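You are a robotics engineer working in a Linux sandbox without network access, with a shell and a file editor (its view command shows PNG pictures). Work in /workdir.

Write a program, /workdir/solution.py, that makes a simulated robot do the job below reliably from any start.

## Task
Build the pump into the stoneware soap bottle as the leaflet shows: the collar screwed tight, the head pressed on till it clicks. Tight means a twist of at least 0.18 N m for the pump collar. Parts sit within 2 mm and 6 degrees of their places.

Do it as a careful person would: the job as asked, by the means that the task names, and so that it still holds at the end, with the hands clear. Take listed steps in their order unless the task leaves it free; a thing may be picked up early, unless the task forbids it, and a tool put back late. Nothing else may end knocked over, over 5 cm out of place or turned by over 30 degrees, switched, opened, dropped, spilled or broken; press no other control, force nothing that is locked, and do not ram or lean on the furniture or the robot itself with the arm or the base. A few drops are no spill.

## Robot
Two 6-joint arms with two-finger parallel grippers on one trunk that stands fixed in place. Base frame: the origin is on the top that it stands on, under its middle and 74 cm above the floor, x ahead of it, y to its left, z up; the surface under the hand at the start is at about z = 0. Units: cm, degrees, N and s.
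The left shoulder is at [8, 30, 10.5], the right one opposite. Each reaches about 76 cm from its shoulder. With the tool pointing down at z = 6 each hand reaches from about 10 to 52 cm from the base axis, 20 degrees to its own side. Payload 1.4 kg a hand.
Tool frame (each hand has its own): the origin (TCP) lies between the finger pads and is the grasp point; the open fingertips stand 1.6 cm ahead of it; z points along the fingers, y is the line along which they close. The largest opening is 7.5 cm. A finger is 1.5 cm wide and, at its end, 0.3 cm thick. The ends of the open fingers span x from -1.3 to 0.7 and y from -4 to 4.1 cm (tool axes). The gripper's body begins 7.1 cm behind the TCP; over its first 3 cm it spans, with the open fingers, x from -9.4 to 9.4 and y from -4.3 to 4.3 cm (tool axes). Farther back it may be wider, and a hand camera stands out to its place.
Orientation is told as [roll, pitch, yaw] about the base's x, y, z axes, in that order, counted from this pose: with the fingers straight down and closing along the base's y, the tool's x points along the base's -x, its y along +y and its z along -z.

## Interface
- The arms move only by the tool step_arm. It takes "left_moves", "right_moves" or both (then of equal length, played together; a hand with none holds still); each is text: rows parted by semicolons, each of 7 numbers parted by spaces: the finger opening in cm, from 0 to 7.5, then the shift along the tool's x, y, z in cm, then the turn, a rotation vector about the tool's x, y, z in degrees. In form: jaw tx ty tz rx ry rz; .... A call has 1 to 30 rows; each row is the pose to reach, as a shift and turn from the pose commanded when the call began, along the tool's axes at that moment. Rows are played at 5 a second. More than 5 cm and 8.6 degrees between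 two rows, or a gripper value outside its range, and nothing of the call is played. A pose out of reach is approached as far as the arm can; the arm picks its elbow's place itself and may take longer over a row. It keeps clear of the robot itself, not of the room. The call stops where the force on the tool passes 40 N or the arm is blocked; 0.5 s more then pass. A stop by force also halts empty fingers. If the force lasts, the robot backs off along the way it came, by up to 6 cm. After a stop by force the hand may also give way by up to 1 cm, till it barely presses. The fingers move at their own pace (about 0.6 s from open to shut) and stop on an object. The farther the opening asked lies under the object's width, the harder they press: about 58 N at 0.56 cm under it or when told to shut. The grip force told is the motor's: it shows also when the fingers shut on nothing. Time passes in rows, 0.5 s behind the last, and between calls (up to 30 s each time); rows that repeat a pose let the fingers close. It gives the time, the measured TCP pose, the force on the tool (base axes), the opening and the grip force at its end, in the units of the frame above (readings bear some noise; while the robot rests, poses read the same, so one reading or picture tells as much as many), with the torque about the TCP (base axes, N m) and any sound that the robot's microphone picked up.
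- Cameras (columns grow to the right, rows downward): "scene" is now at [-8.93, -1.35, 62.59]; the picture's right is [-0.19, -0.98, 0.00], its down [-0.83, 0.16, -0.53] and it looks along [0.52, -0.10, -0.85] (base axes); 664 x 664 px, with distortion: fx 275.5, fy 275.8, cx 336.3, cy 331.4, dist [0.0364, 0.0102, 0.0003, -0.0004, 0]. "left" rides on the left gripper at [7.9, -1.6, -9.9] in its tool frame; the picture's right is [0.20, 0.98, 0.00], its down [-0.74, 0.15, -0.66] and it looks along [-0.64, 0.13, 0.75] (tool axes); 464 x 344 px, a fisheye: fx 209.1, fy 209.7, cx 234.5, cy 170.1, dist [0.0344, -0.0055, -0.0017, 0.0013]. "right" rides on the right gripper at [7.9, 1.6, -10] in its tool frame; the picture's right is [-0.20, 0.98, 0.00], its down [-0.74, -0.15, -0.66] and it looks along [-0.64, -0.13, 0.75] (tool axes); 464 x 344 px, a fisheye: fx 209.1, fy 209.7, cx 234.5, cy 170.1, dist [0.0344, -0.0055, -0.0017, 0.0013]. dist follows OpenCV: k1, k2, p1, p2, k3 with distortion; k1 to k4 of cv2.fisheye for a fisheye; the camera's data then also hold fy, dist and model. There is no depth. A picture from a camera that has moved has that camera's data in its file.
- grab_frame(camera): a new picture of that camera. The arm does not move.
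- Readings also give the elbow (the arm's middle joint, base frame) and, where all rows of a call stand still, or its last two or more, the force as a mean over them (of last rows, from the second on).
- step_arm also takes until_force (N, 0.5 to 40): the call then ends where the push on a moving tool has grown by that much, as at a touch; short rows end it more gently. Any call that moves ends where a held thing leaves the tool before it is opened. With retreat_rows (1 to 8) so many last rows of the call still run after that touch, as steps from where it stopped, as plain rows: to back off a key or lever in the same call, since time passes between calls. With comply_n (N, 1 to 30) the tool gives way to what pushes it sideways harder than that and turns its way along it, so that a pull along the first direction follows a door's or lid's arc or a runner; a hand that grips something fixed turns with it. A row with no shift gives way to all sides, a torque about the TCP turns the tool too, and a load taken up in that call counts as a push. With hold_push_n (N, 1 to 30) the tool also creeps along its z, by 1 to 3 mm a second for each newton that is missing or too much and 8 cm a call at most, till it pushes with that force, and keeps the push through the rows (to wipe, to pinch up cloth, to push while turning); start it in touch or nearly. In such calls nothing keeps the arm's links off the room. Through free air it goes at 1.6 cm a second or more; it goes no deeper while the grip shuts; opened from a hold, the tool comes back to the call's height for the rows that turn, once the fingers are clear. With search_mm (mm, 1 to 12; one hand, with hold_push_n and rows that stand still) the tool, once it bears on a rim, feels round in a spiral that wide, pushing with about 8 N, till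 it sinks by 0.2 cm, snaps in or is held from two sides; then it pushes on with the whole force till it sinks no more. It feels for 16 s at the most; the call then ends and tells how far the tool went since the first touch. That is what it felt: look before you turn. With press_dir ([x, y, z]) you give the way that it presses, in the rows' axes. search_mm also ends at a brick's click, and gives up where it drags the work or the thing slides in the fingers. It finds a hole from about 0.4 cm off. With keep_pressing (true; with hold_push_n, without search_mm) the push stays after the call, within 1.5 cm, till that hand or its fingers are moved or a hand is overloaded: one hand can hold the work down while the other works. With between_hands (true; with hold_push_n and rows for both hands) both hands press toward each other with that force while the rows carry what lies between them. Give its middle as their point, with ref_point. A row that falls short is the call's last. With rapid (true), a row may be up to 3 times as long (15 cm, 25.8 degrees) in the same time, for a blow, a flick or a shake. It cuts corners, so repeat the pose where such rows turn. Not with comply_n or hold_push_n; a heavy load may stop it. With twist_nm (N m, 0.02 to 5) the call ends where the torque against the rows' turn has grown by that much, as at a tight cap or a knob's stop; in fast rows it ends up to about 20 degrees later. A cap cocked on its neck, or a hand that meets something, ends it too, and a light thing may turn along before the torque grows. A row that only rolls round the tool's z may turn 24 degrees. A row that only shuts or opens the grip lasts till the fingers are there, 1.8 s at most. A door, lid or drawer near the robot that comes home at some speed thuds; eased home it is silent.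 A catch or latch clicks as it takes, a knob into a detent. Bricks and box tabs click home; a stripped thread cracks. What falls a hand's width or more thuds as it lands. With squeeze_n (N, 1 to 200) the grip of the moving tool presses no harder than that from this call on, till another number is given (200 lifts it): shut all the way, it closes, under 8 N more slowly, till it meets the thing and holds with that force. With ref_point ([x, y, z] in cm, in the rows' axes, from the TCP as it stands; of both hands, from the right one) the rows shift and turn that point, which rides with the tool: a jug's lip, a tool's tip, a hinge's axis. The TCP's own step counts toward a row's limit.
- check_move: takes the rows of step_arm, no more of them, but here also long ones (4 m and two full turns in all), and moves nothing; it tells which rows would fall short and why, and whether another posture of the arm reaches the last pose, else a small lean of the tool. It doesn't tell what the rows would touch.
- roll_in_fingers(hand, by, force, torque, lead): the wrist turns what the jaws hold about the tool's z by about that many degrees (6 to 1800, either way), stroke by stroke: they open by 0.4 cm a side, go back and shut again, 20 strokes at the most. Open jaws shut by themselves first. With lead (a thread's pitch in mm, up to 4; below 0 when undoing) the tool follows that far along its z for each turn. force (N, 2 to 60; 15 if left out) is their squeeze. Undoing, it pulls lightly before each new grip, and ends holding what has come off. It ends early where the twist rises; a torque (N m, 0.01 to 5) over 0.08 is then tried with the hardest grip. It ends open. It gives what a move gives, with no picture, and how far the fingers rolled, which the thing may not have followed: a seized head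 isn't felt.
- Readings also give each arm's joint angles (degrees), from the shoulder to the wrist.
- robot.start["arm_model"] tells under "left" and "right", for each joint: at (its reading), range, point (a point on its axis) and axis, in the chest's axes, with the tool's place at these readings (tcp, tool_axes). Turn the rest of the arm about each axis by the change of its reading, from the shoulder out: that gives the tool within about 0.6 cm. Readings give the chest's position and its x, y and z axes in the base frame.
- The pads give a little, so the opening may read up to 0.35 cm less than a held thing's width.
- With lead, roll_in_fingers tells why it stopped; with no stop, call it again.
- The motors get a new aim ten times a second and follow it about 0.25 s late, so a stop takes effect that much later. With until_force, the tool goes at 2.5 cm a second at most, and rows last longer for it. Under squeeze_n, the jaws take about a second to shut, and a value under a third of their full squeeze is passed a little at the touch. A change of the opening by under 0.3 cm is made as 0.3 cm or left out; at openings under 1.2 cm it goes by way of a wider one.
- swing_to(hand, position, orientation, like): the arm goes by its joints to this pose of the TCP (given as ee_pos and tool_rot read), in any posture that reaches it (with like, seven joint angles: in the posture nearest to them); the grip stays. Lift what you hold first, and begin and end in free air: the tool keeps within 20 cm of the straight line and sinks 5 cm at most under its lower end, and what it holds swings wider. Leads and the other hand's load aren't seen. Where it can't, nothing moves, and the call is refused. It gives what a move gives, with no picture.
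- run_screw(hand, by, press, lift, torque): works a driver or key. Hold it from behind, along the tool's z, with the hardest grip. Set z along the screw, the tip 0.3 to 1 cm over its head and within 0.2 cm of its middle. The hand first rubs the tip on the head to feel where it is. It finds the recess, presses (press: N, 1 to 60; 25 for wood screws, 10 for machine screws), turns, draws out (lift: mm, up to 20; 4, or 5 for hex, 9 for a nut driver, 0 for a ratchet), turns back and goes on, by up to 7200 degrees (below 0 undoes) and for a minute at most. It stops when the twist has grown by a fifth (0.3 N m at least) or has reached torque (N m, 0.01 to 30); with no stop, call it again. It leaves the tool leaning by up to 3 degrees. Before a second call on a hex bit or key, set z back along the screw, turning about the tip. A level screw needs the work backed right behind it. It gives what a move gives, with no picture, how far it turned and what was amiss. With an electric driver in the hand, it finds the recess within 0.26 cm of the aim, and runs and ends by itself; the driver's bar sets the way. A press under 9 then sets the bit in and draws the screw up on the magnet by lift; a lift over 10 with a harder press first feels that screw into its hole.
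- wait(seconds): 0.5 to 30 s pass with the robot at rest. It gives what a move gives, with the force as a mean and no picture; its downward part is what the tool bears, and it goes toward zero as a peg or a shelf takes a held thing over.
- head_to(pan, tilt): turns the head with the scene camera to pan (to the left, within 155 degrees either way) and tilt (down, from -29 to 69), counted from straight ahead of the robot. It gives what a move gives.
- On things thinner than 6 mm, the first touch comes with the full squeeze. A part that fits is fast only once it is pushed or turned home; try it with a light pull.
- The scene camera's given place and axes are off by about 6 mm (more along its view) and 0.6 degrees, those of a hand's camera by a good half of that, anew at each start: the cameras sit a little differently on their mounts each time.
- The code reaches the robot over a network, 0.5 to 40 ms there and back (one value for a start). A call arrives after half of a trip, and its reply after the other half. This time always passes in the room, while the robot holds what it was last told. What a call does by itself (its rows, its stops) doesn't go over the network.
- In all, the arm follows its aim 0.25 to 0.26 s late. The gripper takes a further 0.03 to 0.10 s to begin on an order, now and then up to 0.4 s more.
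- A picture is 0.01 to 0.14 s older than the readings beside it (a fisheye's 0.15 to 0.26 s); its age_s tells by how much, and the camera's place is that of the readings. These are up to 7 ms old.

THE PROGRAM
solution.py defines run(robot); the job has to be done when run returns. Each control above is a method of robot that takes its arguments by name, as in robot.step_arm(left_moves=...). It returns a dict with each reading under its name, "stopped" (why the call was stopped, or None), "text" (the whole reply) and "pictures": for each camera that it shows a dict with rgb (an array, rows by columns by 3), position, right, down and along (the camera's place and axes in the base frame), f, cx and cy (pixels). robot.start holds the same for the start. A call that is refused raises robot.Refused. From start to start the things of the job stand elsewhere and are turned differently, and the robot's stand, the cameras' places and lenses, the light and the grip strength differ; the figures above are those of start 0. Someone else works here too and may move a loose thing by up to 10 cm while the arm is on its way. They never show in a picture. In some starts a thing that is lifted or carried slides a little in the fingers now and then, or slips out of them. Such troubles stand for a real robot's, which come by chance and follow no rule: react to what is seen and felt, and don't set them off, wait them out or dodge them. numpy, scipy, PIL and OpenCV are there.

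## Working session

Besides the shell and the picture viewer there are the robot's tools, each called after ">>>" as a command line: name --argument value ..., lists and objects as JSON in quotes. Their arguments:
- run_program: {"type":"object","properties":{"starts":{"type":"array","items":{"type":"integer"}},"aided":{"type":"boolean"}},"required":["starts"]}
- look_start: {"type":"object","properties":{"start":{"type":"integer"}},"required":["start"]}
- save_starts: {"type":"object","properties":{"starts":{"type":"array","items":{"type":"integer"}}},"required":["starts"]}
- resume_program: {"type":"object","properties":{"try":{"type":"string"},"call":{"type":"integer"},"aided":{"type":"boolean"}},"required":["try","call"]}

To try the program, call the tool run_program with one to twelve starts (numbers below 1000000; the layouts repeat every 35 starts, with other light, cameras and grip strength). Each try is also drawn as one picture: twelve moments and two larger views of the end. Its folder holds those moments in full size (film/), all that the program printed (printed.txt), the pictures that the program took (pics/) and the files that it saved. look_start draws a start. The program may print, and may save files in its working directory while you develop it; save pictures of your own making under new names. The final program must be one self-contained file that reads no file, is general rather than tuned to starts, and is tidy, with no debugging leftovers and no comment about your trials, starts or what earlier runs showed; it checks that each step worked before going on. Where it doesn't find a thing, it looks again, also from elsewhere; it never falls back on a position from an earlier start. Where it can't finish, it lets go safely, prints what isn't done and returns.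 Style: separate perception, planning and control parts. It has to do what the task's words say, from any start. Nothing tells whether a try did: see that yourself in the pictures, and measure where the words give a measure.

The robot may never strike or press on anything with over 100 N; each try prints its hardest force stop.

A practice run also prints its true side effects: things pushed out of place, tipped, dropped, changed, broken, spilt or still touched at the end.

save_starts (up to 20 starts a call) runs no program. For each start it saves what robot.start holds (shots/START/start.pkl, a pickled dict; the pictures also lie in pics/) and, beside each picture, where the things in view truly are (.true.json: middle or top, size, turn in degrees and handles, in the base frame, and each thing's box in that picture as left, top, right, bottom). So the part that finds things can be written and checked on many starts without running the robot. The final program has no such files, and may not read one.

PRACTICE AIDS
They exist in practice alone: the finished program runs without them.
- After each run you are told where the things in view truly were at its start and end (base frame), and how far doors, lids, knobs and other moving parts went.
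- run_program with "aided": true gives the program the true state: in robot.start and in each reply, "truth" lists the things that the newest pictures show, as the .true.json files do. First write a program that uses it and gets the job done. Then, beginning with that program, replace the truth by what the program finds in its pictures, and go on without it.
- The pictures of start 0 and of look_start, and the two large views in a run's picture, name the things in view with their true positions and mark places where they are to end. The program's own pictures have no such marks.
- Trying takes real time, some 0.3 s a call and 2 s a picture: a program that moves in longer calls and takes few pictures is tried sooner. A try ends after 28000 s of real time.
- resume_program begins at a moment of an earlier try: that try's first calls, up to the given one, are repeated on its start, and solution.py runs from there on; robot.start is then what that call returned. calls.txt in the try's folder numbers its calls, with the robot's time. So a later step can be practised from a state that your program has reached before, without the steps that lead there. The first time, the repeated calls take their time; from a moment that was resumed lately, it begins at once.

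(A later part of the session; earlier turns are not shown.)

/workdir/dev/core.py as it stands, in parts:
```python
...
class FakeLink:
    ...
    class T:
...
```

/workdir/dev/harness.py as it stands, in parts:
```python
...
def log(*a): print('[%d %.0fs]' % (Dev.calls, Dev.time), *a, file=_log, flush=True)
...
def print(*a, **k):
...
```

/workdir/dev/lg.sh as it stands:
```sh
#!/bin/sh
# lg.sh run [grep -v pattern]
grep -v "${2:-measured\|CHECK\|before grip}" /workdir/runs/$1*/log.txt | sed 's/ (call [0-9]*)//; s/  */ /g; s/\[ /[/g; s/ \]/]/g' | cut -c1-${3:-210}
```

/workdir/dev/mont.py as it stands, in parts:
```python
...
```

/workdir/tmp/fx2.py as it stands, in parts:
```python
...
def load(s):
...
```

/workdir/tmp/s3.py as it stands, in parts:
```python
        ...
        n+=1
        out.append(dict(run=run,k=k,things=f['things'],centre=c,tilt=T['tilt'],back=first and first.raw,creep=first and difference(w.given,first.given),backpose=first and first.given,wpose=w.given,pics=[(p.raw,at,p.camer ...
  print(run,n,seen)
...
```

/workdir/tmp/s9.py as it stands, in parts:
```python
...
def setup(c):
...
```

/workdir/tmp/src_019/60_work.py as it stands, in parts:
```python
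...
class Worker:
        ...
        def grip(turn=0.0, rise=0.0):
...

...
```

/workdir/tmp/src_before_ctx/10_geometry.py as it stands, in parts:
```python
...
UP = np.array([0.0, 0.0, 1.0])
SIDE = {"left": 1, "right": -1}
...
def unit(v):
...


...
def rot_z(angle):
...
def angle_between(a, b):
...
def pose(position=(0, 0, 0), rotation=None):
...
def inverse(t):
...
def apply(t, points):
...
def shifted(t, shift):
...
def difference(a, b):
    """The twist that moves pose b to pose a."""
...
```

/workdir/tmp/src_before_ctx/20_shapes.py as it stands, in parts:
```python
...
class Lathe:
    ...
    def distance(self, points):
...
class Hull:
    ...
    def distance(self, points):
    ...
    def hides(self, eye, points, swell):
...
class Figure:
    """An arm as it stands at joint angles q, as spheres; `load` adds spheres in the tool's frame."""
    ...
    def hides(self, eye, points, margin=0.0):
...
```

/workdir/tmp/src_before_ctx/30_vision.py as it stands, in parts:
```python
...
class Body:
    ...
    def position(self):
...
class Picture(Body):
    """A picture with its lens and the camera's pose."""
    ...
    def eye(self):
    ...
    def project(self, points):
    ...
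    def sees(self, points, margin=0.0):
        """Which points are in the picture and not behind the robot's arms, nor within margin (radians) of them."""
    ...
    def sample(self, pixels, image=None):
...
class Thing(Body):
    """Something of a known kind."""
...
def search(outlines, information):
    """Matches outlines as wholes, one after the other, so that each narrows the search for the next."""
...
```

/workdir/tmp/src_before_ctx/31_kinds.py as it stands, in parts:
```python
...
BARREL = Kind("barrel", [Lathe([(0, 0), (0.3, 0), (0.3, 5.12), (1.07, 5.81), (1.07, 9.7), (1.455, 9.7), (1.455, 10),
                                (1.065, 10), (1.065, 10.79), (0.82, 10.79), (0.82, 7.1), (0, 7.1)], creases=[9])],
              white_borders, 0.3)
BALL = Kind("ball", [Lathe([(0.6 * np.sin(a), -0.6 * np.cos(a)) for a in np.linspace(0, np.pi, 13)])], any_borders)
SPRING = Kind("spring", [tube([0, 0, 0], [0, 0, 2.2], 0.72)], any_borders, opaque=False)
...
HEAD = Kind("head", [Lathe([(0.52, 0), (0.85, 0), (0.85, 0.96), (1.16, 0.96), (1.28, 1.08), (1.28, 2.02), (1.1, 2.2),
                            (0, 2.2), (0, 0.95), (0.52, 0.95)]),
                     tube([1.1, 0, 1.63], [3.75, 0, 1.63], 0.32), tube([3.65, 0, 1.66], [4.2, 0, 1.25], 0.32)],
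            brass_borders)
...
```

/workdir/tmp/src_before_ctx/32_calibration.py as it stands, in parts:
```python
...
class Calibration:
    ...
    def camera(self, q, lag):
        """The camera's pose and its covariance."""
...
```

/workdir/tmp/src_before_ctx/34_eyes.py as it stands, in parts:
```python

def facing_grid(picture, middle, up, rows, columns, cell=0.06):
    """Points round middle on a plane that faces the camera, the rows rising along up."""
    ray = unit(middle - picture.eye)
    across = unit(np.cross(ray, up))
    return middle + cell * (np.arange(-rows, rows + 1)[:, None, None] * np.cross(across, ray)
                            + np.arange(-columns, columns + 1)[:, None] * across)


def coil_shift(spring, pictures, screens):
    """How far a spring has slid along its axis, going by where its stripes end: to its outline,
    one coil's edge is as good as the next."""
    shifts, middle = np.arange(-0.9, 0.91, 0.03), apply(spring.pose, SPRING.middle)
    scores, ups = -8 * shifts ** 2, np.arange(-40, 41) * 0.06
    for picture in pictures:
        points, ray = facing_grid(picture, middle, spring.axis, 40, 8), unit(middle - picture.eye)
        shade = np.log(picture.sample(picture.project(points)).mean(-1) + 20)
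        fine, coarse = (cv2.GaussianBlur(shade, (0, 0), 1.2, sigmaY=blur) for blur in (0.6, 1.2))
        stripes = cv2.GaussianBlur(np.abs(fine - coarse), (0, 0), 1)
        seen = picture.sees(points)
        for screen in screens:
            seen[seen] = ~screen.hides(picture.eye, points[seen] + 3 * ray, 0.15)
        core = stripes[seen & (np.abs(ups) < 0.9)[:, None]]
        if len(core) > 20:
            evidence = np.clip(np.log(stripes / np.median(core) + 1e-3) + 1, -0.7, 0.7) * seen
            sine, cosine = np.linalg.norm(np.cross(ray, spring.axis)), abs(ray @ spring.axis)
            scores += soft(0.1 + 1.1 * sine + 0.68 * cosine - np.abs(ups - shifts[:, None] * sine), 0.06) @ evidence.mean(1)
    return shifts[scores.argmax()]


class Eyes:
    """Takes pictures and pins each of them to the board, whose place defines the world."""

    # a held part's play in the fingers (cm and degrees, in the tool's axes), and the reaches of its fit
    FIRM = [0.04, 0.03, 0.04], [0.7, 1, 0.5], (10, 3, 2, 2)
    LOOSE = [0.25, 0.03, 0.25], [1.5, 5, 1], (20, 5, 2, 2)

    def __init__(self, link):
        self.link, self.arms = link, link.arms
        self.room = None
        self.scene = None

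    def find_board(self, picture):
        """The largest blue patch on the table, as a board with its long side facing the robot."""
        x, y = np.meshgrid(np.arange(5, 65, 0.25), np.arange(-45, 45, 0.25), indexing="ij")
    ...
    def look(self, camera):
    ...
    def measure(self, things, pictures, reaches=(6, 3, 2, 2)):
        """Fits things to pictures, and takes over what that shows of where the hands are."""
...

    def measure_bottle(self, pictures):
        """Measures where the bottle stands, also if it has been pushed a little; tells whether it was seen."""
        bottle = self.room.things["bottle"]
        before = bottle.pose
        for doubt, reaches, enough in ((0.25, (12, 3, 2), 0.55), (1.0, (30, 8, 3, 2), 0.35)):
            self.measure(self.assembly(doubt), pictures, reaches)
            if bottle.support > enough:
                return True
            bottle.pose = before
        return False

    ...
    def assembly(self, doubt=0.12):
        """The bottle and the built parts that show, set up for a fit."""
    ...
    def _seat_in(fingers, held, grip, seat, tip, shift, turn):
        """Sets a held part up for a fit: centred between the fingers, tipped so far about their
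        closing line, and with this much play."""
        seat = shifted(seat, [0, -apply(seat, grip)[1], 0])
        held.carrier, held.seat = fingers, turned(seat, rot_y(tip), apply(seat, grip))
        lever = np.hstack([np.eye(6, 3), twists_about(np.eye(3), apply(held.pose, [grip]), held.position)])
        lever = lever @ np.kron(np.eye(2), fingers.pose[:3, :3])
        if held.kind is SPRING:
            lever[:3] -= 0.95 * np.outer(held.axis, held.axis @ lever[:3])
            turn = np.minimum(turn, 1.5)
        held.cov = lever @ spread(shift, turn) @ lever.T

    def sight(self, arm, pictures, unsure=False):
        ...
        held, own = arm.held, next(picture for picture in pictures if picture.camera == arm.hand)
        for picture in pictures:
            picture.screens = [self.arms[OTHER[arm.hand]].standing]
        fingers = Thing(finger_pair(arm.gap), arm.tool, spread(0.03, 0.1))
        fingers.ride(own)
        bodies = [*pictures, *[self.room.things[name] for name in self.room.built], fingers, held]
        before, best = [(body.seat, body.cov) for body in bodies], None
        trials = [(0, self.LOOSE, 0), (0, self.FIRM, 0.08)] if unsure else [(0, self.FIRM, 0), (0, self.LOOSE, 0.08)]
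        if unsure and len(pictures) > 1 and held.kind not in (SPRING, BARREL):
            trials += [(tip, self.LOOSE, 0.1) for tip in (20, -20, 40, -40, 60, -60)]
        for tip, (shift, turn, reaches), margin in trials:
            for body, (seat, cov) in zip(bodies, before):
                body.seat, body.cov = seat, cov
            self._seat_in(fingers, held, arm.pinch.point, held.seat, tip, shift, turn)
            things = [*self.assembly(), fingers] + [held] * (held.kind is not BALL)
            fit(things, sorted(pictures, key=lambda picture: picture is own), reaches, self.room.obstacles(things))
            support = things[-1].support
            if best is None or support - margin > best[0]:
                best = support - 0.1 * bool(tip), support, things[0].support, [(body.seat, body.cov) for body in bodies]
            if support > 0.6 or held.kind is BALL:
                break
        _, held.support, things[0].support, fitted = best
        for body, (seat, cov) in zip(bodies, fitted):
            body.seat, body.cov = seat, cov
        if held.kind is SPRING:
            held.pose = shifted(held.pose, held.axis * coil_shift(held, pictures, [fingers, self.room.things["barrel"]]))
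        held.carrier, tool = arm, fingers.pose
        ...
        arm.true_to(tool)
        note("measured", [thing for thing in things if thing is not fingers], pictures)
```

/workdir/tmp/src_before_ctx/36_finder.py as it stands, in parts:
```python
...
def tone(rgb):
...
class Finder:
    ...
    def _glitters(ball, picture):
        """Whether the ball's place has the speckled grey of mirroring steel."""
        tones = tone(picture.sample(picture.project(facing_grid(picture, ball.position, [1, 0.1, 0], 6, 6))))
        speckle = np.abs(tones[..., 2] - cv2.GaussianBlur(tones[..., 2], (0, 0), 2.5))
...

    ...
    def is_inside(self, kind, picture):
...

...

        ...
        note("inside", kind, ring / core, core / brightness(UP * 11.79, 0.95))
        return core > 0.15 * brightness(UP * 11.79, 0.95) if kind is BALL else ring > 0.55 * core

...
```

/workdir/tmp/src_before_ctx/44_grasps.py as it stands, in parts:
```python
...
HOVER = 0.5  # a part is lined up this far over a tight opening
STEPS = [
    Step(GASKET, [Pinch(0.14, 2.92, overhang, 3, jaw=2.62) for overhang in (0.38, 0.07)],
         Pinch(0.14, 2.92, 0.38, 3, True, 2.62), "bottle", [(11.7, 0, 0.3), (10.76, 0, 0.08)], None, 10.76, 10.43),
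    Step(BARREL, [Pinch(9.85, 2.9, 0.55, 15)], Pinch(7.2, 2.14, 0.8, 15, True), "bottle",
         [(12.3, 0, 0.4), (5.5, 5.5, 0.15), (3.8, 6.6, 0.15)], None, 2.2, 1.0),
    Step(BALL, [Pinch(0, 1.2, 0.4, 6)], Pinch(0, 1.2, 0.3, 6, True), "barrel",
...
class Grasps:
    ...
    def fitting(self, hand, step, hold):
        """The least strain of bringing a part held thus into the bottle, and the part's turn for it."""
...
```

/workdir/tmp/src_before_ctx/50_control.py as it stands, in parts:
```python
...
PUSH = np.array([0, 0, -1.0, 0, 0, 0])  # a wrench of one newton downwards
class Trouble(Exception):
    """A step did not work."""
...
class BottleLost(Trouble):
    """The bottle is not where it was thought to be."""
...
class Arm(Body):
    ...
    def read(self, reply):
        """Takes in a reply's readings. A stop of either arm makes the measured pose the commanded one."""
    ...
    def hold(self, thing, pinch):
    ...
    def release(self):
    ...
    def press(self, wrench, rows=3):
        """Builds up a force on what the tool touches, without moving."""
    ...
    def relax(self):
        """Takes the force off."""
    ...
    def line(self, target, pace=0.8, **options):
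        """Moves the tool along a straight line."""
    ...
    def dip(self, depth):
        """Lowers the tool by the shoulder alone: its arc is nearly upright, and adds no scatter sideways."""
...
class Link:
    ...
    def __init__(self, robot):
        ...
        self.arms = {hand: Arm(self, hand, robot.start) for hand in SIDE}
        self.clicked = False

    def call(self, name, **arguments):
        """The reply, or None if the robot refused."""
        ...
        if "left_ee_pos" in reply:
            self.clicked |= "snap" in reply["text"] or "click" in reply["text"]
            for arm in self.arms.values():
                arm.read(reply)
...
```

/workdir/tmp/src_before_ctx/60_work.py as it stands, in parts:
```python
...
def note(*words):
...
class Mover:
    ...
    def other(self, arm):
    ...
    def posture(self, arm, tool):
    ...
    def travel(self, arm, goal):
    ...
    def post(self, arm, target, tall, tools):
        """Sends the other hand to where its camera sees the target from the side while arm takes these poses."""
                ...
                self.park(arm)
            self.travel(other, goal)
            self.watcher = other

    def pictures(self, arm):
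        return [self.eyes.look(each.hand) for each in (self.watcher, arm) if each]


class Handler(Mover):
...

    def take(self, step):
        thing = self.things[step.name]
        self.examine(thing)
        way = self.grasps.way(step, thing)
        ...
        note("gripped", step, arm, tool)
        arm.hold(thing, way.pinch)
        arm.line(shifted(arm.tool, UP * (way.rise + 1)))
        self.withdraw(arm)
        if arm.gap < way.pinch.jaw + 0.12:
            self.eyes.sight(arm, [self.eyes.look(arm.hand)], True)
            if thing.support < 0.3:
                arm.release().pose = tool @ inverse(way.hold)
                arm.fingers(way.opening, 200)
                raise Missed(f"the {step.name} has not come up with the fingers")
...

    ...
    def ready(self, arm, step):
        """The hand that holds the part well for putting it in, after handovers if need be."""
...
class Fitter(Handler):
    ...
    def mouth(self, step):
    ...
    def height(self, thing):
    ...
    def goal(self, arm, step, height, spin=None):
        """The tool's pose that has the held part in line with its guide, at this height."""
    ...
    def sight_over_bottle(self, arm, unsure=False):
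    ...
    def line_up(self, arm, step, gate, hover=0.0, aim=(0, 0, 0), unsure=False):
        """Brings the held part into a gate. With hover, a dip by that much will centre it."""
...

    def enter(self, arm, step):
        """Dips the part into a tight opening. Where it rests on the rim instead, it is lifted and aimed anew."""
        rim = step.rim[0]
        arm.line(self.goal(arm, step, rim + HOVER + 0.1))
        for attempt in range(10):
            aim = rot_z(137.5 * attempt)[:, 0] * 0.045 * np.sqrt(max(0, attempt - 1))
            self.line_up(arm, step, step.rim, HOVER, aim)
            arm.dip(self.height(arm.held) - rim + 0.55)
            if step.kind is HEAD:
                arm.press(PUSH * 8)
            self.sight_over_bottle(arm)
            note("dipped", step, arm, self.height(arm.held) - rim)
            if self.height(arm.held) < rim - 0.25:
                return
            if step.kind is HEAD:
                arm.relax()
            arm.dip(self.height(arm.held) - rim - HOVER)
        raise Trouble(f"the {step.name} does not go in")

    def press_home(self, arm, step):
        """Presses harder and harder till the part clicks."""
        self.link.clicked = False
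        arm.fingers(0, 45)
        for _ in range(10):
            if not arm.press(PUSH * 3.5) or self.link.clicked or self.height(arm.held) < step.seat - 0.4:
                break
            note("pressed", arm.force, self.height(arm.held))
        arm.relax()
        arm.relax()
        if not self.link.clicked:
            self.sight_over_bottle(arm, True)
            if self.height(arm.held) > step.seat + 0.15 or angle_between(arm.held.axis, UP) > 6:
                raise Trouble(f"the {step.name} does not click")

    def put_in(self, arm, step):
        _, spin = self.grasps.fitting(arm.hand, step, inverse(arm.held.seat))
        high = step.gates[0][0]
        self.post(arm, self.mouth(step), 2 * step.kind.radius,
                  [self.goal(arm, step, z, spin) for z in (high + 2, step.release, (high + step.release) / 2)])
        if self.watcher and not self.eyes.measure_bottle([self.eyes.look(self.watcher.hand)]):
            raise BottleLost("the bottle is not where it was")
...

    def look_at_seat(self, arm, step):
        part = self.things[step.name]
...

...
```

```bash
cd /workdir; python3 - <<'EOF'
import sys; sys.path.insert(0,'tmp'); from ed import sub
s=open('src/34_eyes.py').read()
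a=s.index('def facing_grid');b=s.index('class Eyes:')
new='''def facing_axes(picture, middle, up):
    """Two axes of a plane through middle that faces the camera, the first rising along up."""
    ray = unit(middle - picture.eye)
    across = unit(np.cross(ray, up))
    return np.array([np.cross(across, ray), across])


def facing_grid(picture, middle, up, half):
    """A square of points round middle, CELL apart, that faces the camera."""
    return middle + CELL * np.moveaxis(np.mgrid[-half:half + 1, -half:half + 1], 0, -1) @ facing_axes(picture, middle, up)


def stripes(picture, pixels):
    """How strongly a grid of pixels is striped along its rows."""
    shade = np.log(picture.sample(pixels).mean(-1) + 20)
    fine, coarse = (cv2.GaussianBlur(shade, (0, 0), 1.2, sigmaY=blur) for blur in (0.6, 1.2))
    return cv2.GaussianBlur(np.abs(fine - coarse), (0, 0), 1)


def changes(picture, pixels, earlier, steady):
    """How much a grid of pixels has changed since an earlier picture, which is matched to its steady cells."""
    def change(shift, cells):
        offset = tone(picture.sample(pixels[cells])) - tone(earlier.sample(pixels[cells] + shift))
        return np.linalg.norm(offset - np.median(offset[steady[cells]], 0), axis=-1)

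    shift = min(itertools.product(np.arange(-5, 5.1, 0.5), repeat=2),
                key=lambda shift: np.minimum(change(shift, np.s_[::2, ::2])[steady[::2, ::2]], 0.3).mean())
    return cv2.GaussianBlur(change(shift, np.s_[:]), (0, 0), 0.6, sigmaY=1.5)


def coil_shift(spring, slides, pictures, screens, unstaged=None):
    """How far a spring has slid along these two directions. Being shiny and airy, it has no clear outline:
    its silhouette is matched to where a picture is striped, or differs from the unstaged one without it."""
    middle, half = apply(spring.pose, SPRING.middle), 42
    shifts = np.mgrid[-0.9:0.91:0.03, -0.9:0.91:0.03].reshape(2, -1).T @ slides
    scores = -0.15 * (shifts ** 2).sum(1)
    for picture in pictures:
        points = facing_grid(picture, middle, spring.axis, half)
        pixels, beyond = picture.project(points), points + 3 * unit(points - picture.eye)
        silhouette, seen = spring.hides(picture.eye, beyond, 0), picture.sees(points)
        for screen, swell in screens:
            seen &= ~screen.hides(picture.eye, beyond, swell)

        def evidence(signs, known):
            core = signs[silhouette & known]
            return np.clip(np.log(signs / np.median(core) + 1e-3) + 0.7, -0.4, 0.4) * known if len(core) > 30 else 0 * signs

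        votes = evidence(stripes(picture, pixels), seen)
        if unstaged and unstaged.camera == picture.camera:
            known = seen & unstaged.sees(points + 60 * unit(points - picture.eye), 0.05)
            steady = known & ~spring.hides(picture.eye, beyond, 0.4)
            if steady[::2, ::2].sum() > 150 and known[silhouette].sum() > 0.6 * seen[silhouette].sum():
                votes = evidence(changes(picture, pixels, unstaged, steady), known)
        sums = cv2.filter2D(votes.astype(np.float32), -1, silhouette * CELL ** 2, borderType=cv2.BORDER_CONSTANT)
        scores += picture.sample(half + shifts @ facing_axes(picture, middle, spring.axis)[::-1].T / CELL, sums)
    return shifts[scores.argmax()]


'''
s=s[:a]+'CELL = 0.06\n\n\n'+new+s[b:]
open('src/34_eyes.py','w').write(s)
sub('36_finder.py','[1, 0.1, 0], 6, 6)','[1, 0.1, 0], 6)')
s=open('tmp/s3.py').read()
s=s.replace("back=first and first.raw,","back=first and first.raw,backarms=first and first.s['arms'],backat=first and first.pose,")
open('tmp/s3.py','w').write(s)
EOF
python3 tmp/s3.py spring $(ls runs | grep "^02[0134]_") | tail -1
cat > tmp/s15.py <<'EOF'
exec(open('tmp/s9.py').read().split("if __name__")[0])
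def bench(mode,verbose=True):
    rnd=np.random.default_rng(0);E=[];n={};t0=time.time()
    for c in C:
        ps,fingers,others=setup(c);h=c['centre'][2]-1.1-others[0].position[2]
        if c['tilt']>5 or h<12.6: continue
        n[c['run']]=n.get(c['run'],0)+1
        if n[c['run']]>4: continue
        barrel=[o for o in others if o.kind is BARREL][0];R=fingers.pose[:3,:3];x=unit(np.cross(R[:,1],UP))
        off=rnd.normal(size=2)*.2;t=Thing(SPRING,pose(c['centre']-UP*1.1+off[0]*x+off[1]*UP))
        back=Picture(c['back']);back.pose=c['backat'];back.camera=ps[0].camera;back.screens=[Figure(h_,b['base'],b['angles'],b['gap']) for h_,b in c['backarms'].items()]
        sh=coil_shift(t,R[:,::2].T,ps,[(fingers,.1),(barrel,.25)],back if mode else None)
        e=apply(t.pose,SPRING.middle)+sh-c['centre'];E.append((e@x,e[2],n[c['run']],c['run']))
    A=np.array([e[:3] for e in E])
    for name,sel in (('all',A[:,2]>0),('1st',A[:,2]==1),('2nd',A[:,2]==2),('later',A[:,2]>2)):
        a=A[sel,:2];print(mode,name,len(a),'mean',a.mean(0),'sd',a.std(0),'max',abs(a).max(0))
    if verbose: print([(r[1:3]+r[9:],k,round(x,2),round(z,2)) for x,z,k,r in E if abs(x)>.17 or abs(z)>.25],(time.time()-t0)/len(E))
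if __name__=='__main__': bench(0);bench(1)
EOF
python3 tmp/s15.py 2>&1 | sed 's/np.float64//g'
```

```text
183
0 all 50 mean [-0.02  0.06] sd [0.14 0.13] max [0.52 0.33]
0 1st 21 mean [-0.02  0.1 ] sd [0.08 0.08] max [0.19 0.26]
0 2nd 21 mean [-0.06  0.04] sd [0.16 0.15] max [0.52 0.33]
0 later 8 mean [0.07 0.02] sd [0.16 0.12] max [0.44 0.22]
[('212', 1, (-0.19), (0.18)), ('212', 2, (-0.24), (0.02)), ('2121', 2, (-0.02), (0.29)), ('213', 2, (0.52), (-0.33)), ('213', 3, (0.44), (-0.13)), ('2333', 1, (0.04), (0.26)), ('2333', 2, (-0.27), (-0.02)), ('2423', 1, (-0.18), (0.13)), ('2448', 2, (-0.2), (0.26)), ('2454', 2, (-0.21), (0.08))] 0.09471132278442383
1 all 50 mean [-0.05  0.06] sd [0.09 0.1 ] max [0.25 0.28]
1 1st 21 mean [-0.03  0.06] sd [0.09 0.1 ] max [0.18 0.28]
1 2nd 21 mean [-0.1   0.04] sd [0.08 0.11] max [0.25 0.26]
1 later 8 mean [0.   0.07] sd [0.06 0.06] max [0.09 0.16]
[('213', 2, (-0.25), (-0.05)), ('217', 2, (-0.03), (0.26)), ('2333', 1, (-0.0), (0.28)), ('2333', 2, (-0.22), (-0.07)), ('2423', 1, (-0.18), (0.13)), ('2424', 2, (-0.18), (0.09)), ('2448', 2, (-0.2), (0.26))] 0.2326054573059082
```

```bash
cd /workdir; sh dev/lg.sh 024_start24 "CHECK\|before grip\|fill\|rival\|found\|tighten turn\|stroke" 230 | grep -n -A60 "WAY head" | cut -c1-260 | grep -v measured | head -50; echo; sh dev/lg.sh 024_start24 "CHECK\|fill\|rival\|found\|tighten turn\|stroke\|measured" 250 | grep -B6 -A6 "can't be brought"
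```

```text
138:[587 979s] WAY head cost 0.7 right 0 lean 30 open 3.8600000000000003 cpu 137
140-[594 993s] gripped head pad off [-0.01 -0.08 -0.09] gap 2.58 q [37. 26. 4. 37. -8. 5.] lag [-0.13 0.95 0.15 -0.15 -0.45 0.05]
144-[605 1012s] gate head off [0. -0.1 -0.08] turn [0.08 1.1 0.] gap 2.58 TRUE head origin [1.4 -0.8 15.2] tilt 5 yaw 62.0 bottle [36.8, 2.8, 6.4] tilt 0 yaw -2.0
146-[608 1015s] gate head off [0.06 0.04 -0.05] turn [0.04 0.67 0.] gap 2.58 TRUE head origin [1.4 -0.8 14.4] tilt 5 yaw 62.0 bottle [36.8, 2.8, 6.4] tilt 0 yaw -2.0
148-[616 1024s] gate head off [-0.14 0.09 -0.] turn [0.36 1.27 0.] gap 2.58 TRUE head origin [1.2 -0.7 14.4] tilt 5 yaw 63.0 bottle [36.8, 2.8, 6.4] tilt 0 yaw -2.0
150-[619 1026s] gate head off [-0.09 0.09 0.04] turn [1.9 -2.17 -0.] gap 2.58 TRUE head origin [1.3 -0.7 14.5] tilt 5 yaw 63.0 bottle [36.8, 2.8, 6.4] tilt 0 yaw -2.0
152-[626 1035s] gate head off [-0.03 0.04 -0.06] turn [0.46 0.81 0.] gap 2.58 TRUE head origin [1.4 -0.7 14.4] tilt 3 yaw 64.0 bottle [36.8, 2.8, 6.4] tilt 0 yaw -2.0
154-[630 1038s] dipped head [-0.3] lag [-0.13 3.95 0.97 2.19 1.03 -0.02] TRUE head origin [1.4 -0.7 13.7] tilt 1 yaw 64.0 bottle [36.8, 2.8, 6.4] tilt 0 yaw -2.0
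155-[632 1042s] pressed [-1.2 0.3 11.5] 13.46
156-[633 1043s] pressed [-0.7 -0.6 14.2] 13.33
157-[634 1044s] pressed [-1. 0.6 18.6] 13.18
158-[635 1046s] NOTE step_arm None ['right hand out of reach, approached as far as the arm can: row 3 (row 3: the arm would meet the other arm; short by 0.6 cm and 1.0 degrees)']
160-[639 1048s] SAYS the head does not click
161-[642 1057s] NOTE step_arm None ['right hand out of reach, approached as far as the arm can: row 3 (row 3: the arm would meet the other arm; short by 0.5 cm and 0.0 degrees)']
162-[644 1060s] NOTE step_arm None ['left hand out of reach, approached as far as the arm can: row 8 (row 8: the arm would meet the other arm; short by 0.8 cm and 6.0 degrees)']
163-[644 1060s] no way left 2.0 2.29 3.55
164-[649 1069s] SAYS the bottle has been moved
169-[663 1092s] gate head off [-0.28 0.09 -0.16] turn [0.4 4.04 0.] gap 2.46 TRUE head origin [1.1 -1.7 13.8] tilt 4 yaw 33.0 bottle [24.3, -30.7, 6.5] tilt 3 yaw -26.0
171-[671 1100s] SAYS the bottle is not where it was
174-[684 1128s] SAYS the bottle is not where it was
177-[694 1148s] SAYS the bottle is not where it was
180-[704 1170s] SAYS the bottle is not where it was
183-[714 1192s] SAYS the bottle is not where it was
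188-[731 1222s] gate head off [-0.18 0.13 -0.24] turn [0.35 1.25 -0.] gap 2.46 TRUE head origin [0.3 -1.4 13.9] tilt 1 yaw 18.0 bottle [24.4, -30.5, 6.3] tilt 1 yaw -41.0
190-[734 1224s] gate head off [-0.18 0.11 -0.11] turn [-0.03 0.62 0.] gap 2.46 TRUE head origin [0.2 -1.4 13.9] tilt 1 yaw 18.0 bottle [24.5, -30.7, 6.4] tilt 1 yaw -42.0
192-[737 1225s] gate head off [-0.03 0.11 -0.24] turn [-0.26 0.89 -0.] gap 2.46 TRUE head origin [0.2 -1.3 13.9] tilt 1 yaw 18.0 bottle [24.4, -30.9, 5.5] tilt 1 yaw -42.0
194-[745 1234s] gate head off [-0.03 0.1 0.06] turn [-0.44 -0.32 -0.] gap 2.46 TRUE head origin [0.2 -1.4 13.9] tilt 1 yaw 18.0 bottle [24.2, -30.9, 5.7] tilt 2 yaw -42.0
196-[753 1244s] gate head off [0.02 0.05 -0.09] turn [-0.17 0.07 -0.] gap 2.46 TRUE head origin [0.2 -1.4 13.9] tilt 1 yaw 17.0 bottle [24.1, -31.0, 5.6] tilt 1 yaw -43.0
198-[757 1248s] dipped head [-0.39] lag [0.2 1.36 1.29 1.52 0.53 0.32] TRUE head origin [0.6 -1.4 13.5] tilt 3 yaw 17.0 bottle [24.0, -31.1, 5.2] tilt 0 yaw -43.0

[90 164s] gripped barrel pad off [-0.04 -0.01 0.06] gap 2.03 q [62. 10. 35. 51. 21. 78.] lag [0.03 0.91 0.11 -0.24 -0.14 -0.06]
[92 166s] handover 0.85 [37.73 -6.05 24.71]
[109 188s] before grip barrel pad off [-0.05 -0.05 -0.08] gap 4.21 q [-40. -8. 53. -39. -35. -37.] lag [0.57 0.07 -0.14 -1.43 -0.59 -0.3]
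[110 192s] gripped barrel pad off [0.13 -0.07 0.23] gap 2.81 q [-39. -8. 53. -40. -35. -37.] lag [0.5 0.07 -0.07 -0.71 -0.8 -0.3]
[127 218s] gate barrel off [-0.08 -0.13 0.06] turn [-0.37 0.58 0.] gap 2.81 TRUE barrel origin [0.2 -0.1 12.3] tilt 1 yaw 15.0 bottle [36.7, 2.7, 6.4] tilt 0 yaw -1.0
[128 220s] NOTE step_arm None ['left hand out of reach, approached as far as the arm can: row 5 (row 5: the arm would meet the other arm; short by 0.6 cm and 0.0 degrees)']
[128 220s] SAYS the barrel can't be brought over the bottle
[143 233s] gate barrel off [0.05 0.17 -0.01] turn [0.73 -0.37 -0.] gap 2.81 TRUE barrel origin [0.1 0.1 12.21] tilt 1 yaw 15.0 bottle [36.7, 2.7, 6.4] tilt 0 yaw -1.0
[146 236s] gate barrel off [0.07 0.05 0.1] turn [0.25 -0.27 0.] gap 2.81 TRUE barrel origin [0.1 0. 5.6] tilt 0 yaw 15.0 bottle [36.7, 2.7, 6.4] tilt 0 yaw -1.0
[149 239s] gate barrel off [-0.24 0.26 0.79] turn [-1.26 0.59 0.] gap 2.81 TRUE barrel origin [0. -0.2 4.5] tilt 2 yaw 15.0 bottle [36.7, 2.7, 6.4] tilt 0 yaw -2.0
[157 248s] gate barrel off [0.08 -0.06 -0.16] turn [0.6 0.21 0.] gap 2.81 TRUE barrel origin [0.2 -0.2 3.5] tilt 1 yaw 15.0 bottle [36.8, 2.5, 6.5] tilt 2 yaw -1.0
[162 254s] SEAT barrel [0. -0.08 0.84] TRUE barrel origin [0. -0.1 1.] tilt 0 yaw 20.0 bottle [36.7, 2.7, 6.4] tilt 0 yaw -1.0
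[167 263s] WAY ball cost 0.3 left 0 lean 23 open 2.5 cpu 52
```

```bash
cd /workdir; cat > tmp/c3.py <<'EOF'
import sys,re; sys.path.insert(0,'/workdir/dev')
from core import *
for d in sorted(glob.glob('runs/0[12]*')):
    if not os.path.exists(d+'/log.txt'): continue
    L=[l for l in open(d+'/log.txt') if 'out of reach' in l]
    if not L: continue
    try: T={c:(n,a) for c,n,a in pickle.load(open(d+'/trace.pkl','rb'))['trace']}
    except Exception: continue
    for l in L[:6]:
        c=int(l[1:].split()[0]);a=T[c][1];F={h:Figure(h,np.eye(4),a[h][1],a[h][4]) for h in SIDE}
        A,B=[np.vstack([F[h].spheres,F[h].upper_arm]) for h in SIDE];Dm=cdist(A[:,:3],B[:,:3])-A[:,3:]-B[:,3];i,j=np.unravel_index(Dm.argmin(),Dm.shape)
        print(d[5:],c,re.search(r"(\w+) hand out",l).group(1),re.search(r"\(row \d+: (.*?)\)",l).group(1)[:70],'| apart %.1f'%Dm.min(),apply(inverse(F['left'].tool),A[i,:3]).round(0),A[i,3].round(1),apply(inverse(F['right'].tool),B[j,:3]).round(0),B[j,3].round(1))
EOF
python3 tmp/c3.py; sed -n '/^def gripper_spheres/,/^class Figure/p' src/20_shapes.py; grep -n "PALM\|^def rod" -A2 src/20_shapes.py | head -50
```

```text
021_start21 625 left the arm can't take that pose from this posture; short by 0.0 cm and 4. | apart 22.1 [ -4.   6. -17.] 3.5 [-8.  3. -7.] 1.9
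021_start22 175 right the arm would meet the other arm; short by 1.1 cm and 0.0 degrees | apart 0.5 [ 10. -27. -17.] 5.0 [ -5.  -6. -17.] 3.5
024_start24 128 left the arm would meet the other arm; short by 0.6 cm and 0.0 degrees | apart 3.4 [-1.  3. -7.] 1.9 [-2. -2.  0.] 0.3
024_start24 635 right the arm would meet the other arm; short by 0.6 cm and 1.0 degrees | apart 2.0 [-1. -3.  1.] 0.2 [-8.  3. -7.] 1.9
024_start24 642 right the arm would meet the other arm; short by 0.5 cm and 0.0 degrees | apart 1.8 [-1. -3.  1.] 0.2 [-8.  3. -7.] 1.9
024_start24 644 left the arm would meet the other arm; short by 0.8 cm and 6.0 degrees | apart 2.5 [-2. -3. -0.] 0.3 [-8.  3. -7.] 1.9
def gripper_spheres(hand, gap):
    finger = FINGER_SPHERES + [0, gap / 2, 0, 0]
    wide = max(4.4, gap / 2 + 2.3) - 1.5
    camera = [7.9, -1.6 * SIDE[hand], -10.7]
    return np.vstack([finger, finger * [1, -1, 1, 1], rod([-4.4, 0, -9.5], [-4.4, 0, -18], 3.1, 4),
                      *[rod([x, -wide, -6.9], [x, wide, -6.9], 1.9, 4) for x in (-8, -5.7, -3.4, -1.1)],
                      rod([0, 0, -11.6], camera, 0.8, 6), [[*camera, 1.7]]])


class Figure:
137:def rod(start, end, radius, count):
138-    """Spheres (x, y, z, radius) along a line."""
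139-    return np.column_stack([np.linspace(start, end, count), np.full(count, radius)])
--
155:PALM_HULL = loft((-5.5, -9.7, 0.7, -4.6, 4.6), (-8.6, -9.7, 0.7, -4.6, 4.6))
156-
157-
--
186:        hidden = PALM_HULL.hides(local_eye, local, 0.1 + swell)
187-        for flip in ([1, 1, 1], [1, -1, 1]):
188-            for hull in FINGER_HULLS:
```

```bash
cd /workdir; python3 - <<'EOF'
import sys; sys.path.insert(0,'tmp'); from ed import sub
# --- eyes
sub('34_eyes.py','''        for screen, swell in screens:
            seen &= ~screen.hides(picture.eye, beyond, swell)
''','''        for screen in screens:
            seen &= ~screen.hides(picture.eye, beyond, 0.12)
''')
sub('34_eyes.py','if unstaged and unstaged.camera == picture.camera:','if unstaged and np.abs(difference(unstaged.pose, picture.pose)).max() < 1.5:')
sub('34_eyes.py','''        self.scene = None

''','''        self.scene = None
        self.unstaged = None  # a picture of the bottle before a part was brought to it

''')
sub('34_eyes.py','''    def measure_bottle(self, pictures):
        """Measures where the bottle stands, also if it has been pushed a little; tells whether it was seen."""
        bottle = self.room.things["bottle"]
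''','''    def measure_bottle(self, picture):
        """Measures where the bottle stands, also if it has been pushed a little; tells whether it was seen."""
        bottle, self.unstaged = self.room.things["bottle"], picture
''')
sub('34_eyes.py','self.measure(self.assembly(doubt), pictures, reaches)','self.measure(self.assembly(doubt), [picture], reaches)')
sub('34_eyes.py','''        if held.kind is SPRING:
            lever[:3] -= 0.95 * np.outer(held.axis, held.axis @ lever[:3])
            turn = np.minimum(turn, 1.5)
''','')
sub('34_eyes.py','''        if unsure and len(pictures) > 1 and held.kind not in (SPRING, BARREL):''','''        outlined = held.kind not in (BALL, SPRING)
        if unsure and len(pictures) > 1 and held.kind is not BARREL:''')
sub('34_eyes.py','[held] * (held.kind is not BALL)','[held] * outlined')
sub('34_eyes.py','if support > 0.6 or held.kind is BALL:','if support > 0.6 or not outlined:')
sub('34_eyes.py','''        if held.kind is SPRING:
            held.pose = shifted(held.pose, held.axis * coil_shift(held, pictures, [fingers, self.room.things["barrel"]]))
''','''        if held.kind is SPRING and len(pictures) > 1:
            barrel, slides = self.room.things["barrel"], fingers.pose[:3, 0:3:2].T
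            if barrel.distance(apply(held.pose, SPRING.shell)).min() > 0.95:
                held.pose = shifted(held.pose, coil_shift(held, slides, pictures, [fingers, barrel], self.unstaged))
''')
sub('34_eyes.py','note("measured", [thing for thing in things if thing is not fingers], pictures)','note("measured", [thing for thing in things if thing not in (fingers, held)] + [held], pictures)')
sub('36_finder.py','else ring > 0.55 * core','else ring > core')
# --- control
sub('50_control.py','        self.clicked = False\n','        self.sounds = []\n')
sub('50_control.py','''            self.clicked |= "snap" in reply["text"] or "click" in reply["text"]
''','''            self.sounds += [sound for sound in ("snap", "click", "thud") if sound in reply["text"]]
''')
# --- work
sub('60_work.py','''            self.travel(other, goal)
            self.watcher = other
''','''            self.travel(other, goal)
            other.relax()
            self.watcher = other
''')
sub('60_work.py','''    def pictures(self, arm):
''','''    def pictures(self, arm):
        self.link.call("wait", seconds=0.5)
''')
sub('60_work.py','''    def take(self, step):
        thing = self.things[step.name]
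''','''    def grip(self, step):
        """Shuts a hand on a part where it lies; gives that arm and its way."""
        thing = self.things[step.name]
''')
sub('60_work.py','''        arm.hold(thing, way.pinch)
        arm.line(shifted(arm.tool, UP * (way.rise + 1)))
''','''        arm.hold(thing, way.pinch)
        return arm, way

    def take(self, step):
        arm, way = self.grip(step)
        thing, lying = arm.held, arm.held.pose
        arm.line(shifted(arm.tool, UP * (way.rise + 1)))
''')
sub('60_work.py','arm.release().pose = tool @ inverse(way.hold)','arm.release().pose = lying')
s=open('src/60_work.py').read()
a=s.index('    def enter(self, arm, step):');b=s.index('    def look_at_seat(')
s=s[:a]+'''    def enter(self, arm, step):
        """Dips the part into a tight opening. Where it rests on the rim instead, it is lifted and aimed anew."""
        rim, depth = step.rim[0], 0.8 if step.kind is SPRING else 0.55
        arm.line(self.goal(arm, step, rim + HOVER + 0.1))
        for attempt in range(6):
            aim = rot_z(137.5 * attempt)[:, 0] * 0.06 * np.sqrt(max(0, attempt - 1))
            self.line_up(arm, step, step.rim, HOVER, aim)
            arm.dip(self.height(arm.held) - rim + depth)
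            if step.kind is HEAD:
                arm.press(PUSH * 8)
            self.sight_over_bottle(arm)
            note("dipped", step, arm, self.height(arm.held) - rim)
            if self.height(arm.held) < rim - depth + 0.3:
                return
            if step.kind is HEAD:
                arm.relax()
            arm.dip(self.height(arm.held) - rim - HOVER)
        raise Trouble(f"the {step.name} does not go in")

    def bring(self, arm, step):
        """Carries the held part to the bottle and into its opening, while the other hand watches."""
        _, spin = self.grasps.fitting(arm.hand, step, inverse(arm.held.seat))
        high = step.gates[0][0]
        self.post(arm, self.mouth(step), 2 * step.kind.radius,
                  [self.goal(arm, step, z, spin) for z in (high + 2, step.release, (high + step.release) / 2)])
        if self.watcher and not self.eyes.measure_bottle(self.eyes.look(self.watcher.hand)):
            raise BottleLost("the bottle is not where it was")
        self.travel(arm, self.posture(arm, self.goal(arm, step, high + 1.5, spin)))
        self.sight_over_bottle(arm, True)
        if step.kind is not BALL and angle_between(arm.held.axis, UP) > 15:
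            raise Trouble(f"the {step.name} has tipped in the fingers")
        for gate in step.gates:
            if not arm.line(self.goal(arm, step, gate[0] + 0.1)):
                raise Trouble(f"the {step.name} can't be brought over the bottle")
            self.line_up(arm, step, gate)
        if step.rim:
            self.enter(arm, step)

    def on_stem(self, thing):
        """Whether this is the head and has begun to go on. It must not be lifted then, or the bottle would come along."""
        step = STEPS[-1]
        return (thing.kind is HEAD and np.linalg.norm((thing.position - self.mouth(step))[:2]) < 0.35
                and self.height(thing) < step.rim[0] - 0.2 and angle_between(thing.axis, UP) < 12)

    def press_home(self, arm, step):
        """Presses harder and harder till the part clicks."""
        arm.fingers(0, 45)
        for _ in range(12):
            if {"snap", "click"} & set(self.link.sounds) or self.height(arm.held) < step.seat - 0.4:
                break
            if not arm.press(PUSH * 3.5):
                break
            note("pressed", arm.force, self.height(arm.held))
        arm.relax()
        arm.relax()

    def let_go(self, arm):
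        arm.release()
        arm.fingers(arm.pinch.width + 1, 200, 4)
        arm.line(shifted(arm.tool, UP * 3.5))

    def put_in(self, step, arm):
        """Puts a part in and lets go of it; arm holds it already, or is None. Gives the arm that did it."""
        if self.on_stem(self.things[step.name]):
            arm = arm or self.grip(step)[0]
        else:
            arm = self.ready(arm or self.take(step), step)
            self.link.sounds.clear()
            self.bring(arm, step)
        if step.kind is HEAD:
            self.press_home(arm, step)
        elif self.height(arm.held) > step.release + 0.25:
            arm.dip(self.height(arm.held) - step.release)
        self.let_go(arm)
        return arm

'''+s[b:]
open('src/60_work.py','w').write(s)
EOF
grep -n "clicked\|let_go" src/*.py; sh dev/lg.sh 024_start18 "CHECK\|before grip\|fill\|rival\|tighten turn\|stroke\|gate" 230 | grep -A28 "dipped head" | cut -c1-250 | tail -28
```

```text
src/60_work.py:332:    def let_go(self, arm):
src/60_work.py:349:        self.let_go(arm)
src/70_job.py:17:        self.let_go = None  # the step's part and its arm, once it has been let go over the bottle
src/70_job.py:98:        if self.let_go:
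src/70_job.py:99:            self.room.things[step.name], arm = self.let_go
src/70_job.py:112:        self.let_go = part, arm
src/70_job.py:154:        trouble, disproofs, self.let_go, self.finder.letdowns = None, [], None, []
[695 1068s] measured #100 pics [254, 255] | bottle 0.87/66 t0.0 err [-0.13 0.18 -0.] | piston 0.75/45 t0.5 err [-0.19 0.18 -0.12] | collar 0.65/94 t0.4 err [-0.15 0.17 -0.02] | head 0.64/249 t91.7 err [-0.01 -0.08 -0.01] T92
[698 1073s] measured #101 pics [256, 257] | bottle 0.78/70 t0.0 err [-0.03 0.19 -0.] | piston 0.80/38 t0.6 err [-0.07 0.2 -0.11] | collar 0.66/89 t0.5 err [-0.03 0.19 -0.02] | head 0.65/260 t91.1 err [0.11 -0.07 0.05] T92
[701 1077s] measured #102 pics [258, 259] | bottle 0.43/60 t0.0 err [0.04 0.18 -0.] | piston 0.65/37 t0.6 err [-0.02 0.19 -0.1] | collar 0.67/89 t0.5 err [0.04 0.17 -0.02] | head 0.64/267 t91.7 err [0.1 -0.05 0.04] T92
[704 1084s] gripped head pad off [-0.03 0.05 0.07] gap 2.47 q [-12. -54. 63. 35. 64. 105.] lag [-0.18 -0.68 0.15 -0.07 0.18 0.4]
[708 1088s] measured #103 pics [260, 261] | bottle 0.65/83 t0.0 err [0.02 0.2 -0.] | piston 0.81/34 t0.5 err [-0.04 0.2 -0.09] | collar 0.69/172 t0.4 err [0.02 0.21 -0.02] | head 0.69/245 t91.8 err [0.08 0.01 -0.01] T92
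[712 1101s] measured #104 pics [263] | bottle 0.94/138 t0.1 err [0.08 0.13 0.] | piston 0.74/35 t0.6 err [0.04 0.13 -0.1] | collar 0.85/143 t0.5 err [0.09 0.15 0.02]
[717 1112s] measured #105 pics [265, 266] | bottle 0.95/225 t0.0 err [0.06 0.07 0.] | piston 0.84/64 t0.6 err [0.01 0.07 -0.09] | collar 0.79/254 t0.4 err [0.05 0.08 0.04] | head 0.59/270 t1.1 err [0.11 0.09 0.02] T2
[720 1116s] measured #106 pics [267, 268] | bottle 0.94/233 t0.0 err [0.06 0.06 0.01] | piston 0.82/68 t0.6 err [0. 0.06 -0.09] | collar 0.78/264 t0.4 err [0.05 0.07 0.05] | head 0.64/269 t0.9 err [0.05 -0.02 -0.]
[723 1118s] measured #107 pics [269, 270] | bottle 0.93/238 t0.0 err [0.04 0.07 0.01] | piston 0.71/65 t0.5 err [-0.01 0.07 -0.08] | collar 0.81/267 t0.4 err [0.03 0.08 0.05] | head 0.60/266 t0.2 err [0.07 0.04 0.05]
[731 1128s] measured #108 pics [271, 272] | bottle 0.91/239 t0.0 err [0.05 0.04 0.] | piston 0.76/63 t0.5 err [-0.01 0.03 -0.09] | collar 0.83/264 t0.4 err [0.03 0.05 0.03] | head 0.57/264 t0.3 err [0.05 -0.02 0.09]
[739 1138s] measured #109 pics [273, 274] | bottle 0.95/245 t0.0 err [0.04 0.04 0.01] | piston 0.71/62 t0.5 err [-0.01 0.03 -0.07] | collar 0.83/263 t0.4 err [0.04 0.04 0.04] | head 0.57/262 t0.1 err [-0.01 -0.03 0.11]
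[743 1142s] measured #110 pics [275, 276] | bottle 0.95/244 t0.0 err [0.05 0.04 0.] | piston 0.53/40 t0.6 err [0.03 0.03 -0.08] T2 | collar 0.77/267 t0.4 err [0.04 0.04 0.02] | head 0.53/260 t1.4 err [0.06 -0.02 0.08] T2
[743 1142s] dipped head [-0.4] lag [-0.02 3.34 1.18 2.06 -0.04 0.18] TRUE head origin [1.7 0.1 13.5] tilt 2 yaw 92.0 bottle [37.8, -5.0, 6.4] tilt 0 yaw 66.0
[745 1146s] pressed [-1.7 -1.2 11.6] 13.45
[746 1147s] pressed [-1.3 -1.1 14.9] 13.35
[747 1148s] NOTE step_arm None ['heard: snap']
[753 1155s] measured #111 pics [277, 278] | bottle 0.96/232 t0.0 err [0.05 0.09 0.] | piston 0.35/17 t0.6 err [0.08 0.08 -0.08] | collar 0.86/239 t0.5 err [0.06 0.1 0.] | head 0.67/279 t1.9 err [0.06 0.09 0.02] T3
[753 1155s] SEAT head [0.02 0.06 1.88] TRUE head origin [1.6 0.1 13.] tilt 3 yaw 92.0 bottle [37.8, -5.0, 6.4] tilt 0 yaw 66.0
[759 1170s] SAYS The pump is built.
[759 1170s] END TRUE bottle origin [0. 0. 0.] tilt 0 yaw 66.0 bottle [37.8, -5.0, 6.4] tilt 0 yaw 66.0
[759 1170s] END TRUE gasket origin [0.3 0.1 10.46] tilt 0 yaw -130.0 bottle [37.8, -5.0, 6.4] tilt 0 yaw 66.0
[759 1170s] END TRUE barrel origin [0.3 0.1 1.] tilt 0 yaw 80.0 bottle [37.8, -5.0, 6.4] tilt 0 yaw 66.0
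[759 1170s] END TRUE ball origin [0.3 0.1 7.6] tilt 9 yaw -23.0 bottle [37.8, -5.0, 6.4] tilt 0 yaw 66.0
[759 1170s] END TRUE spring origin [0.2 0.1 8.3] tilt 0 yaw 104.0 bottle [37.8, -5.0, 6.4] tilt 0 yaw 66.0
[759 1170s] END TRUE piston origin [0. 0. 10.41] tilt 0 yaw 18.0 bottle [37.8, -5.0, 6.4] tilt 0 yaw 66.0
[759 1170s] END TRUE collar origin [0. 0. 9.23] tilt 0 yaw -73.0 bottle [37.8, -5.0, 6.4] tilt 0 yaw 66.0
[759 1170s] END TRUE head origin [1.6 0.1 13.] tilt 3 yaw 92.0 bottle [37.8, -5.0, 6.4] tilt 0 yaw 66.0
[759 1170s] real 2056 s cpu 140 s, 759 calls, 281 pictures
```

```bash
cd /workdir; sh dev/lg.sh 024_start18 "CHECK\|before grip\|fill\|tighten turn\|stroke\|gate" 250 | grep -B7 -A8 "not to be seen" | cut -c1-250; echo; sh dev/lg.sh 024_start16 "measured\|CHECK\|before grip\|fill\|tighten turn\|stroke\|gate\|END" 150 | grep -A45 "collar slipped" | grep -v rival | cut -c1-150
```

```text
[639 972s] measured #91 pics [232, 233] | bottle 0.96/231 t0.0 err [0.07 0.08 0.] | piston 0.85/64 t0.6 err [0.03 0.09 -0.07] | collar 0.73/245 t0.4 err [0.07 0.09 0.01] | head 0.67/227 t6.0 err [0.04 0.11 -0.04] T7
[649 984s] measured #92 pics [234, 235] | bottle 0.96/242 t0.0 err [0.07 0.09 0.] | piston 0.81/69 t0.6 err [0.04 0.07 -0.07] | collar 0.72/262 t0.5 err [0.08 0.09 -0.01] | head 0.68/215 t2.3 err [0.04 0.05 0.09] T3
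[649 984s] dipped head [-2.37] lag [0.08 0.7 1.29 1.66 -0.18 -0.07] TRUE head origin [3.4 3.4 11.6] tilt 3 yaw 152.0 bottle [37.8, -5.0, 6.4] tilt 0 yaw 66.0
[655 990s] measured #93 pics [236, 237] | bottle 0.96/242 t0.0 err [0.05 0.11 0.] | piston 0.76/71 t0.6 err [0. 0.11 -0.07] | collar 0.73/268 t0.4 err [0.04 0.11 -0.] | head 0.67/211 t1.4 err [-0.02 0.09 0.03]
[658 992s] measured #94 pics [238, 239] | bottle 0.96/242 t0.0 err [0.05 0.12 0.] | piston 0.50/13 t0.6 err [-0. 0.12 -0.08] | collar 0.85/234 t0.5 err [0.05 0.13 -0.] | head 0.02/261 t0.4 err [-7.17 -8.15 14.13] T180
[660 992s] measured #95 pics [240, 241] | bottle 0.96/242 t0.0 err [0.05 0.13 0.] | piston 0.44/13 t0.6 err [-0. 0.12 -0.08] | collar 0.86/229 t0.5 err [0.05 0.13 -0.] | head 0.01/261 t0.1 err [-7.17 -8.15 14.12] T180
[660 992s] askew 0.12
[660 992s] SAYS the head is not to be seen in its place
[669 1015s] found head fit 0.63 at [46.83 2.26 1.93] t63 err [-2.19 -1.88 2.24] T180
[672 1021s] rival head score 4.09 fit 0.58 t167 -> t171 support 0.52
[672 1021s] rival head score 3.43 fit 0.54 t175 -> t180 support 0.35
[672 1021s] measured #96 pics [246] | head 0.57/138 t171.0 err [-0.25 0.2 0.13] T180
[675 1028s] rival head score 7.91 fit 0.62 t179 -> t180 support 0.48
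[675 1028s] measured #97 pics [246, 248] | head 0.50/267 t179.9 err [-0.03 0.22 -0.02] T180
[675 1028s] WAY head cost 3.9 left spare lean 165 open 3.0 cpu 125
[679 1037s] measured #98 pics [250] | head 0.45/158 t179.9 err [-0.04 0.21 -0.04] T180

[283 441s] SAYS the collar slipped out of the fingers
[295 459s] found collar fit 0.73 at [32.03 -15.01 4.1] t177 err [-0.11 -0.04 -0.07] T180
[298 465s] WAY collar cost 3.7 right spare lean 180 open 5.06 cpu 85
[305 480s] gripped collar pad off [0.03 0. 0.03] gap 3.71 q [29. 19. 12. 60. -0. 9.] lag [0.12 0.92 0.13 -0.55 -0.23 0.75]
[307 482s] handover 0.71 [25.16 13.97 14.74]
[322 509s] gripped collar pad off [0.05 -0.01 0.05] gap 3.67 q [6. -5. 43. 53. -68. -23.] lag [-0.32 -0.51 0.56 -0.41 -1.1 -0.12]
[351 546s] dipped collar [-0.83] lag [0.07 0.83 -0.04 0.14 -0.21 0.12] TRUE collar origin [0.1 0. 10.93] tilt 2 yaw -43.0 bottle [40.8, -3.5, 6.4] til
[355 551s] SEAT collar [0.01 -0. 0.24] TRUE collar origin [0. 0. 10.14] tilt 0 yaw -42.0 bottle [40.8, -3.5, 6.4] tilt 0 yaw 79.0
[457 774s] TIGHTENING Strokes(cost=np.float64(2.055346664180635), hand='left', lean=np.int64(60), spin=np.int64(330), angle=30) [42.11 -4.34 8.73] [-0
[627 996s] SAYS no hand can get at the head
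[632 1006s] found head fit 0.38 at [42.23 12.47 1.58] t24 err [0.03 -0.1 -0.22]
[639 1021s] SAYS no hand can get at the head
[644 1032s] found head fit 0.38 at [43.01 13.42 1.51] t23 err [-0.11 0.19 0.12]
[650 1044s] SAYS no hand can get at the head
[655 1054s] found head NONE
[668 1084s] found head fit 0.75 at [42.66 12.97 1.46] t22 err [-0.05 0.06 0.13]
```

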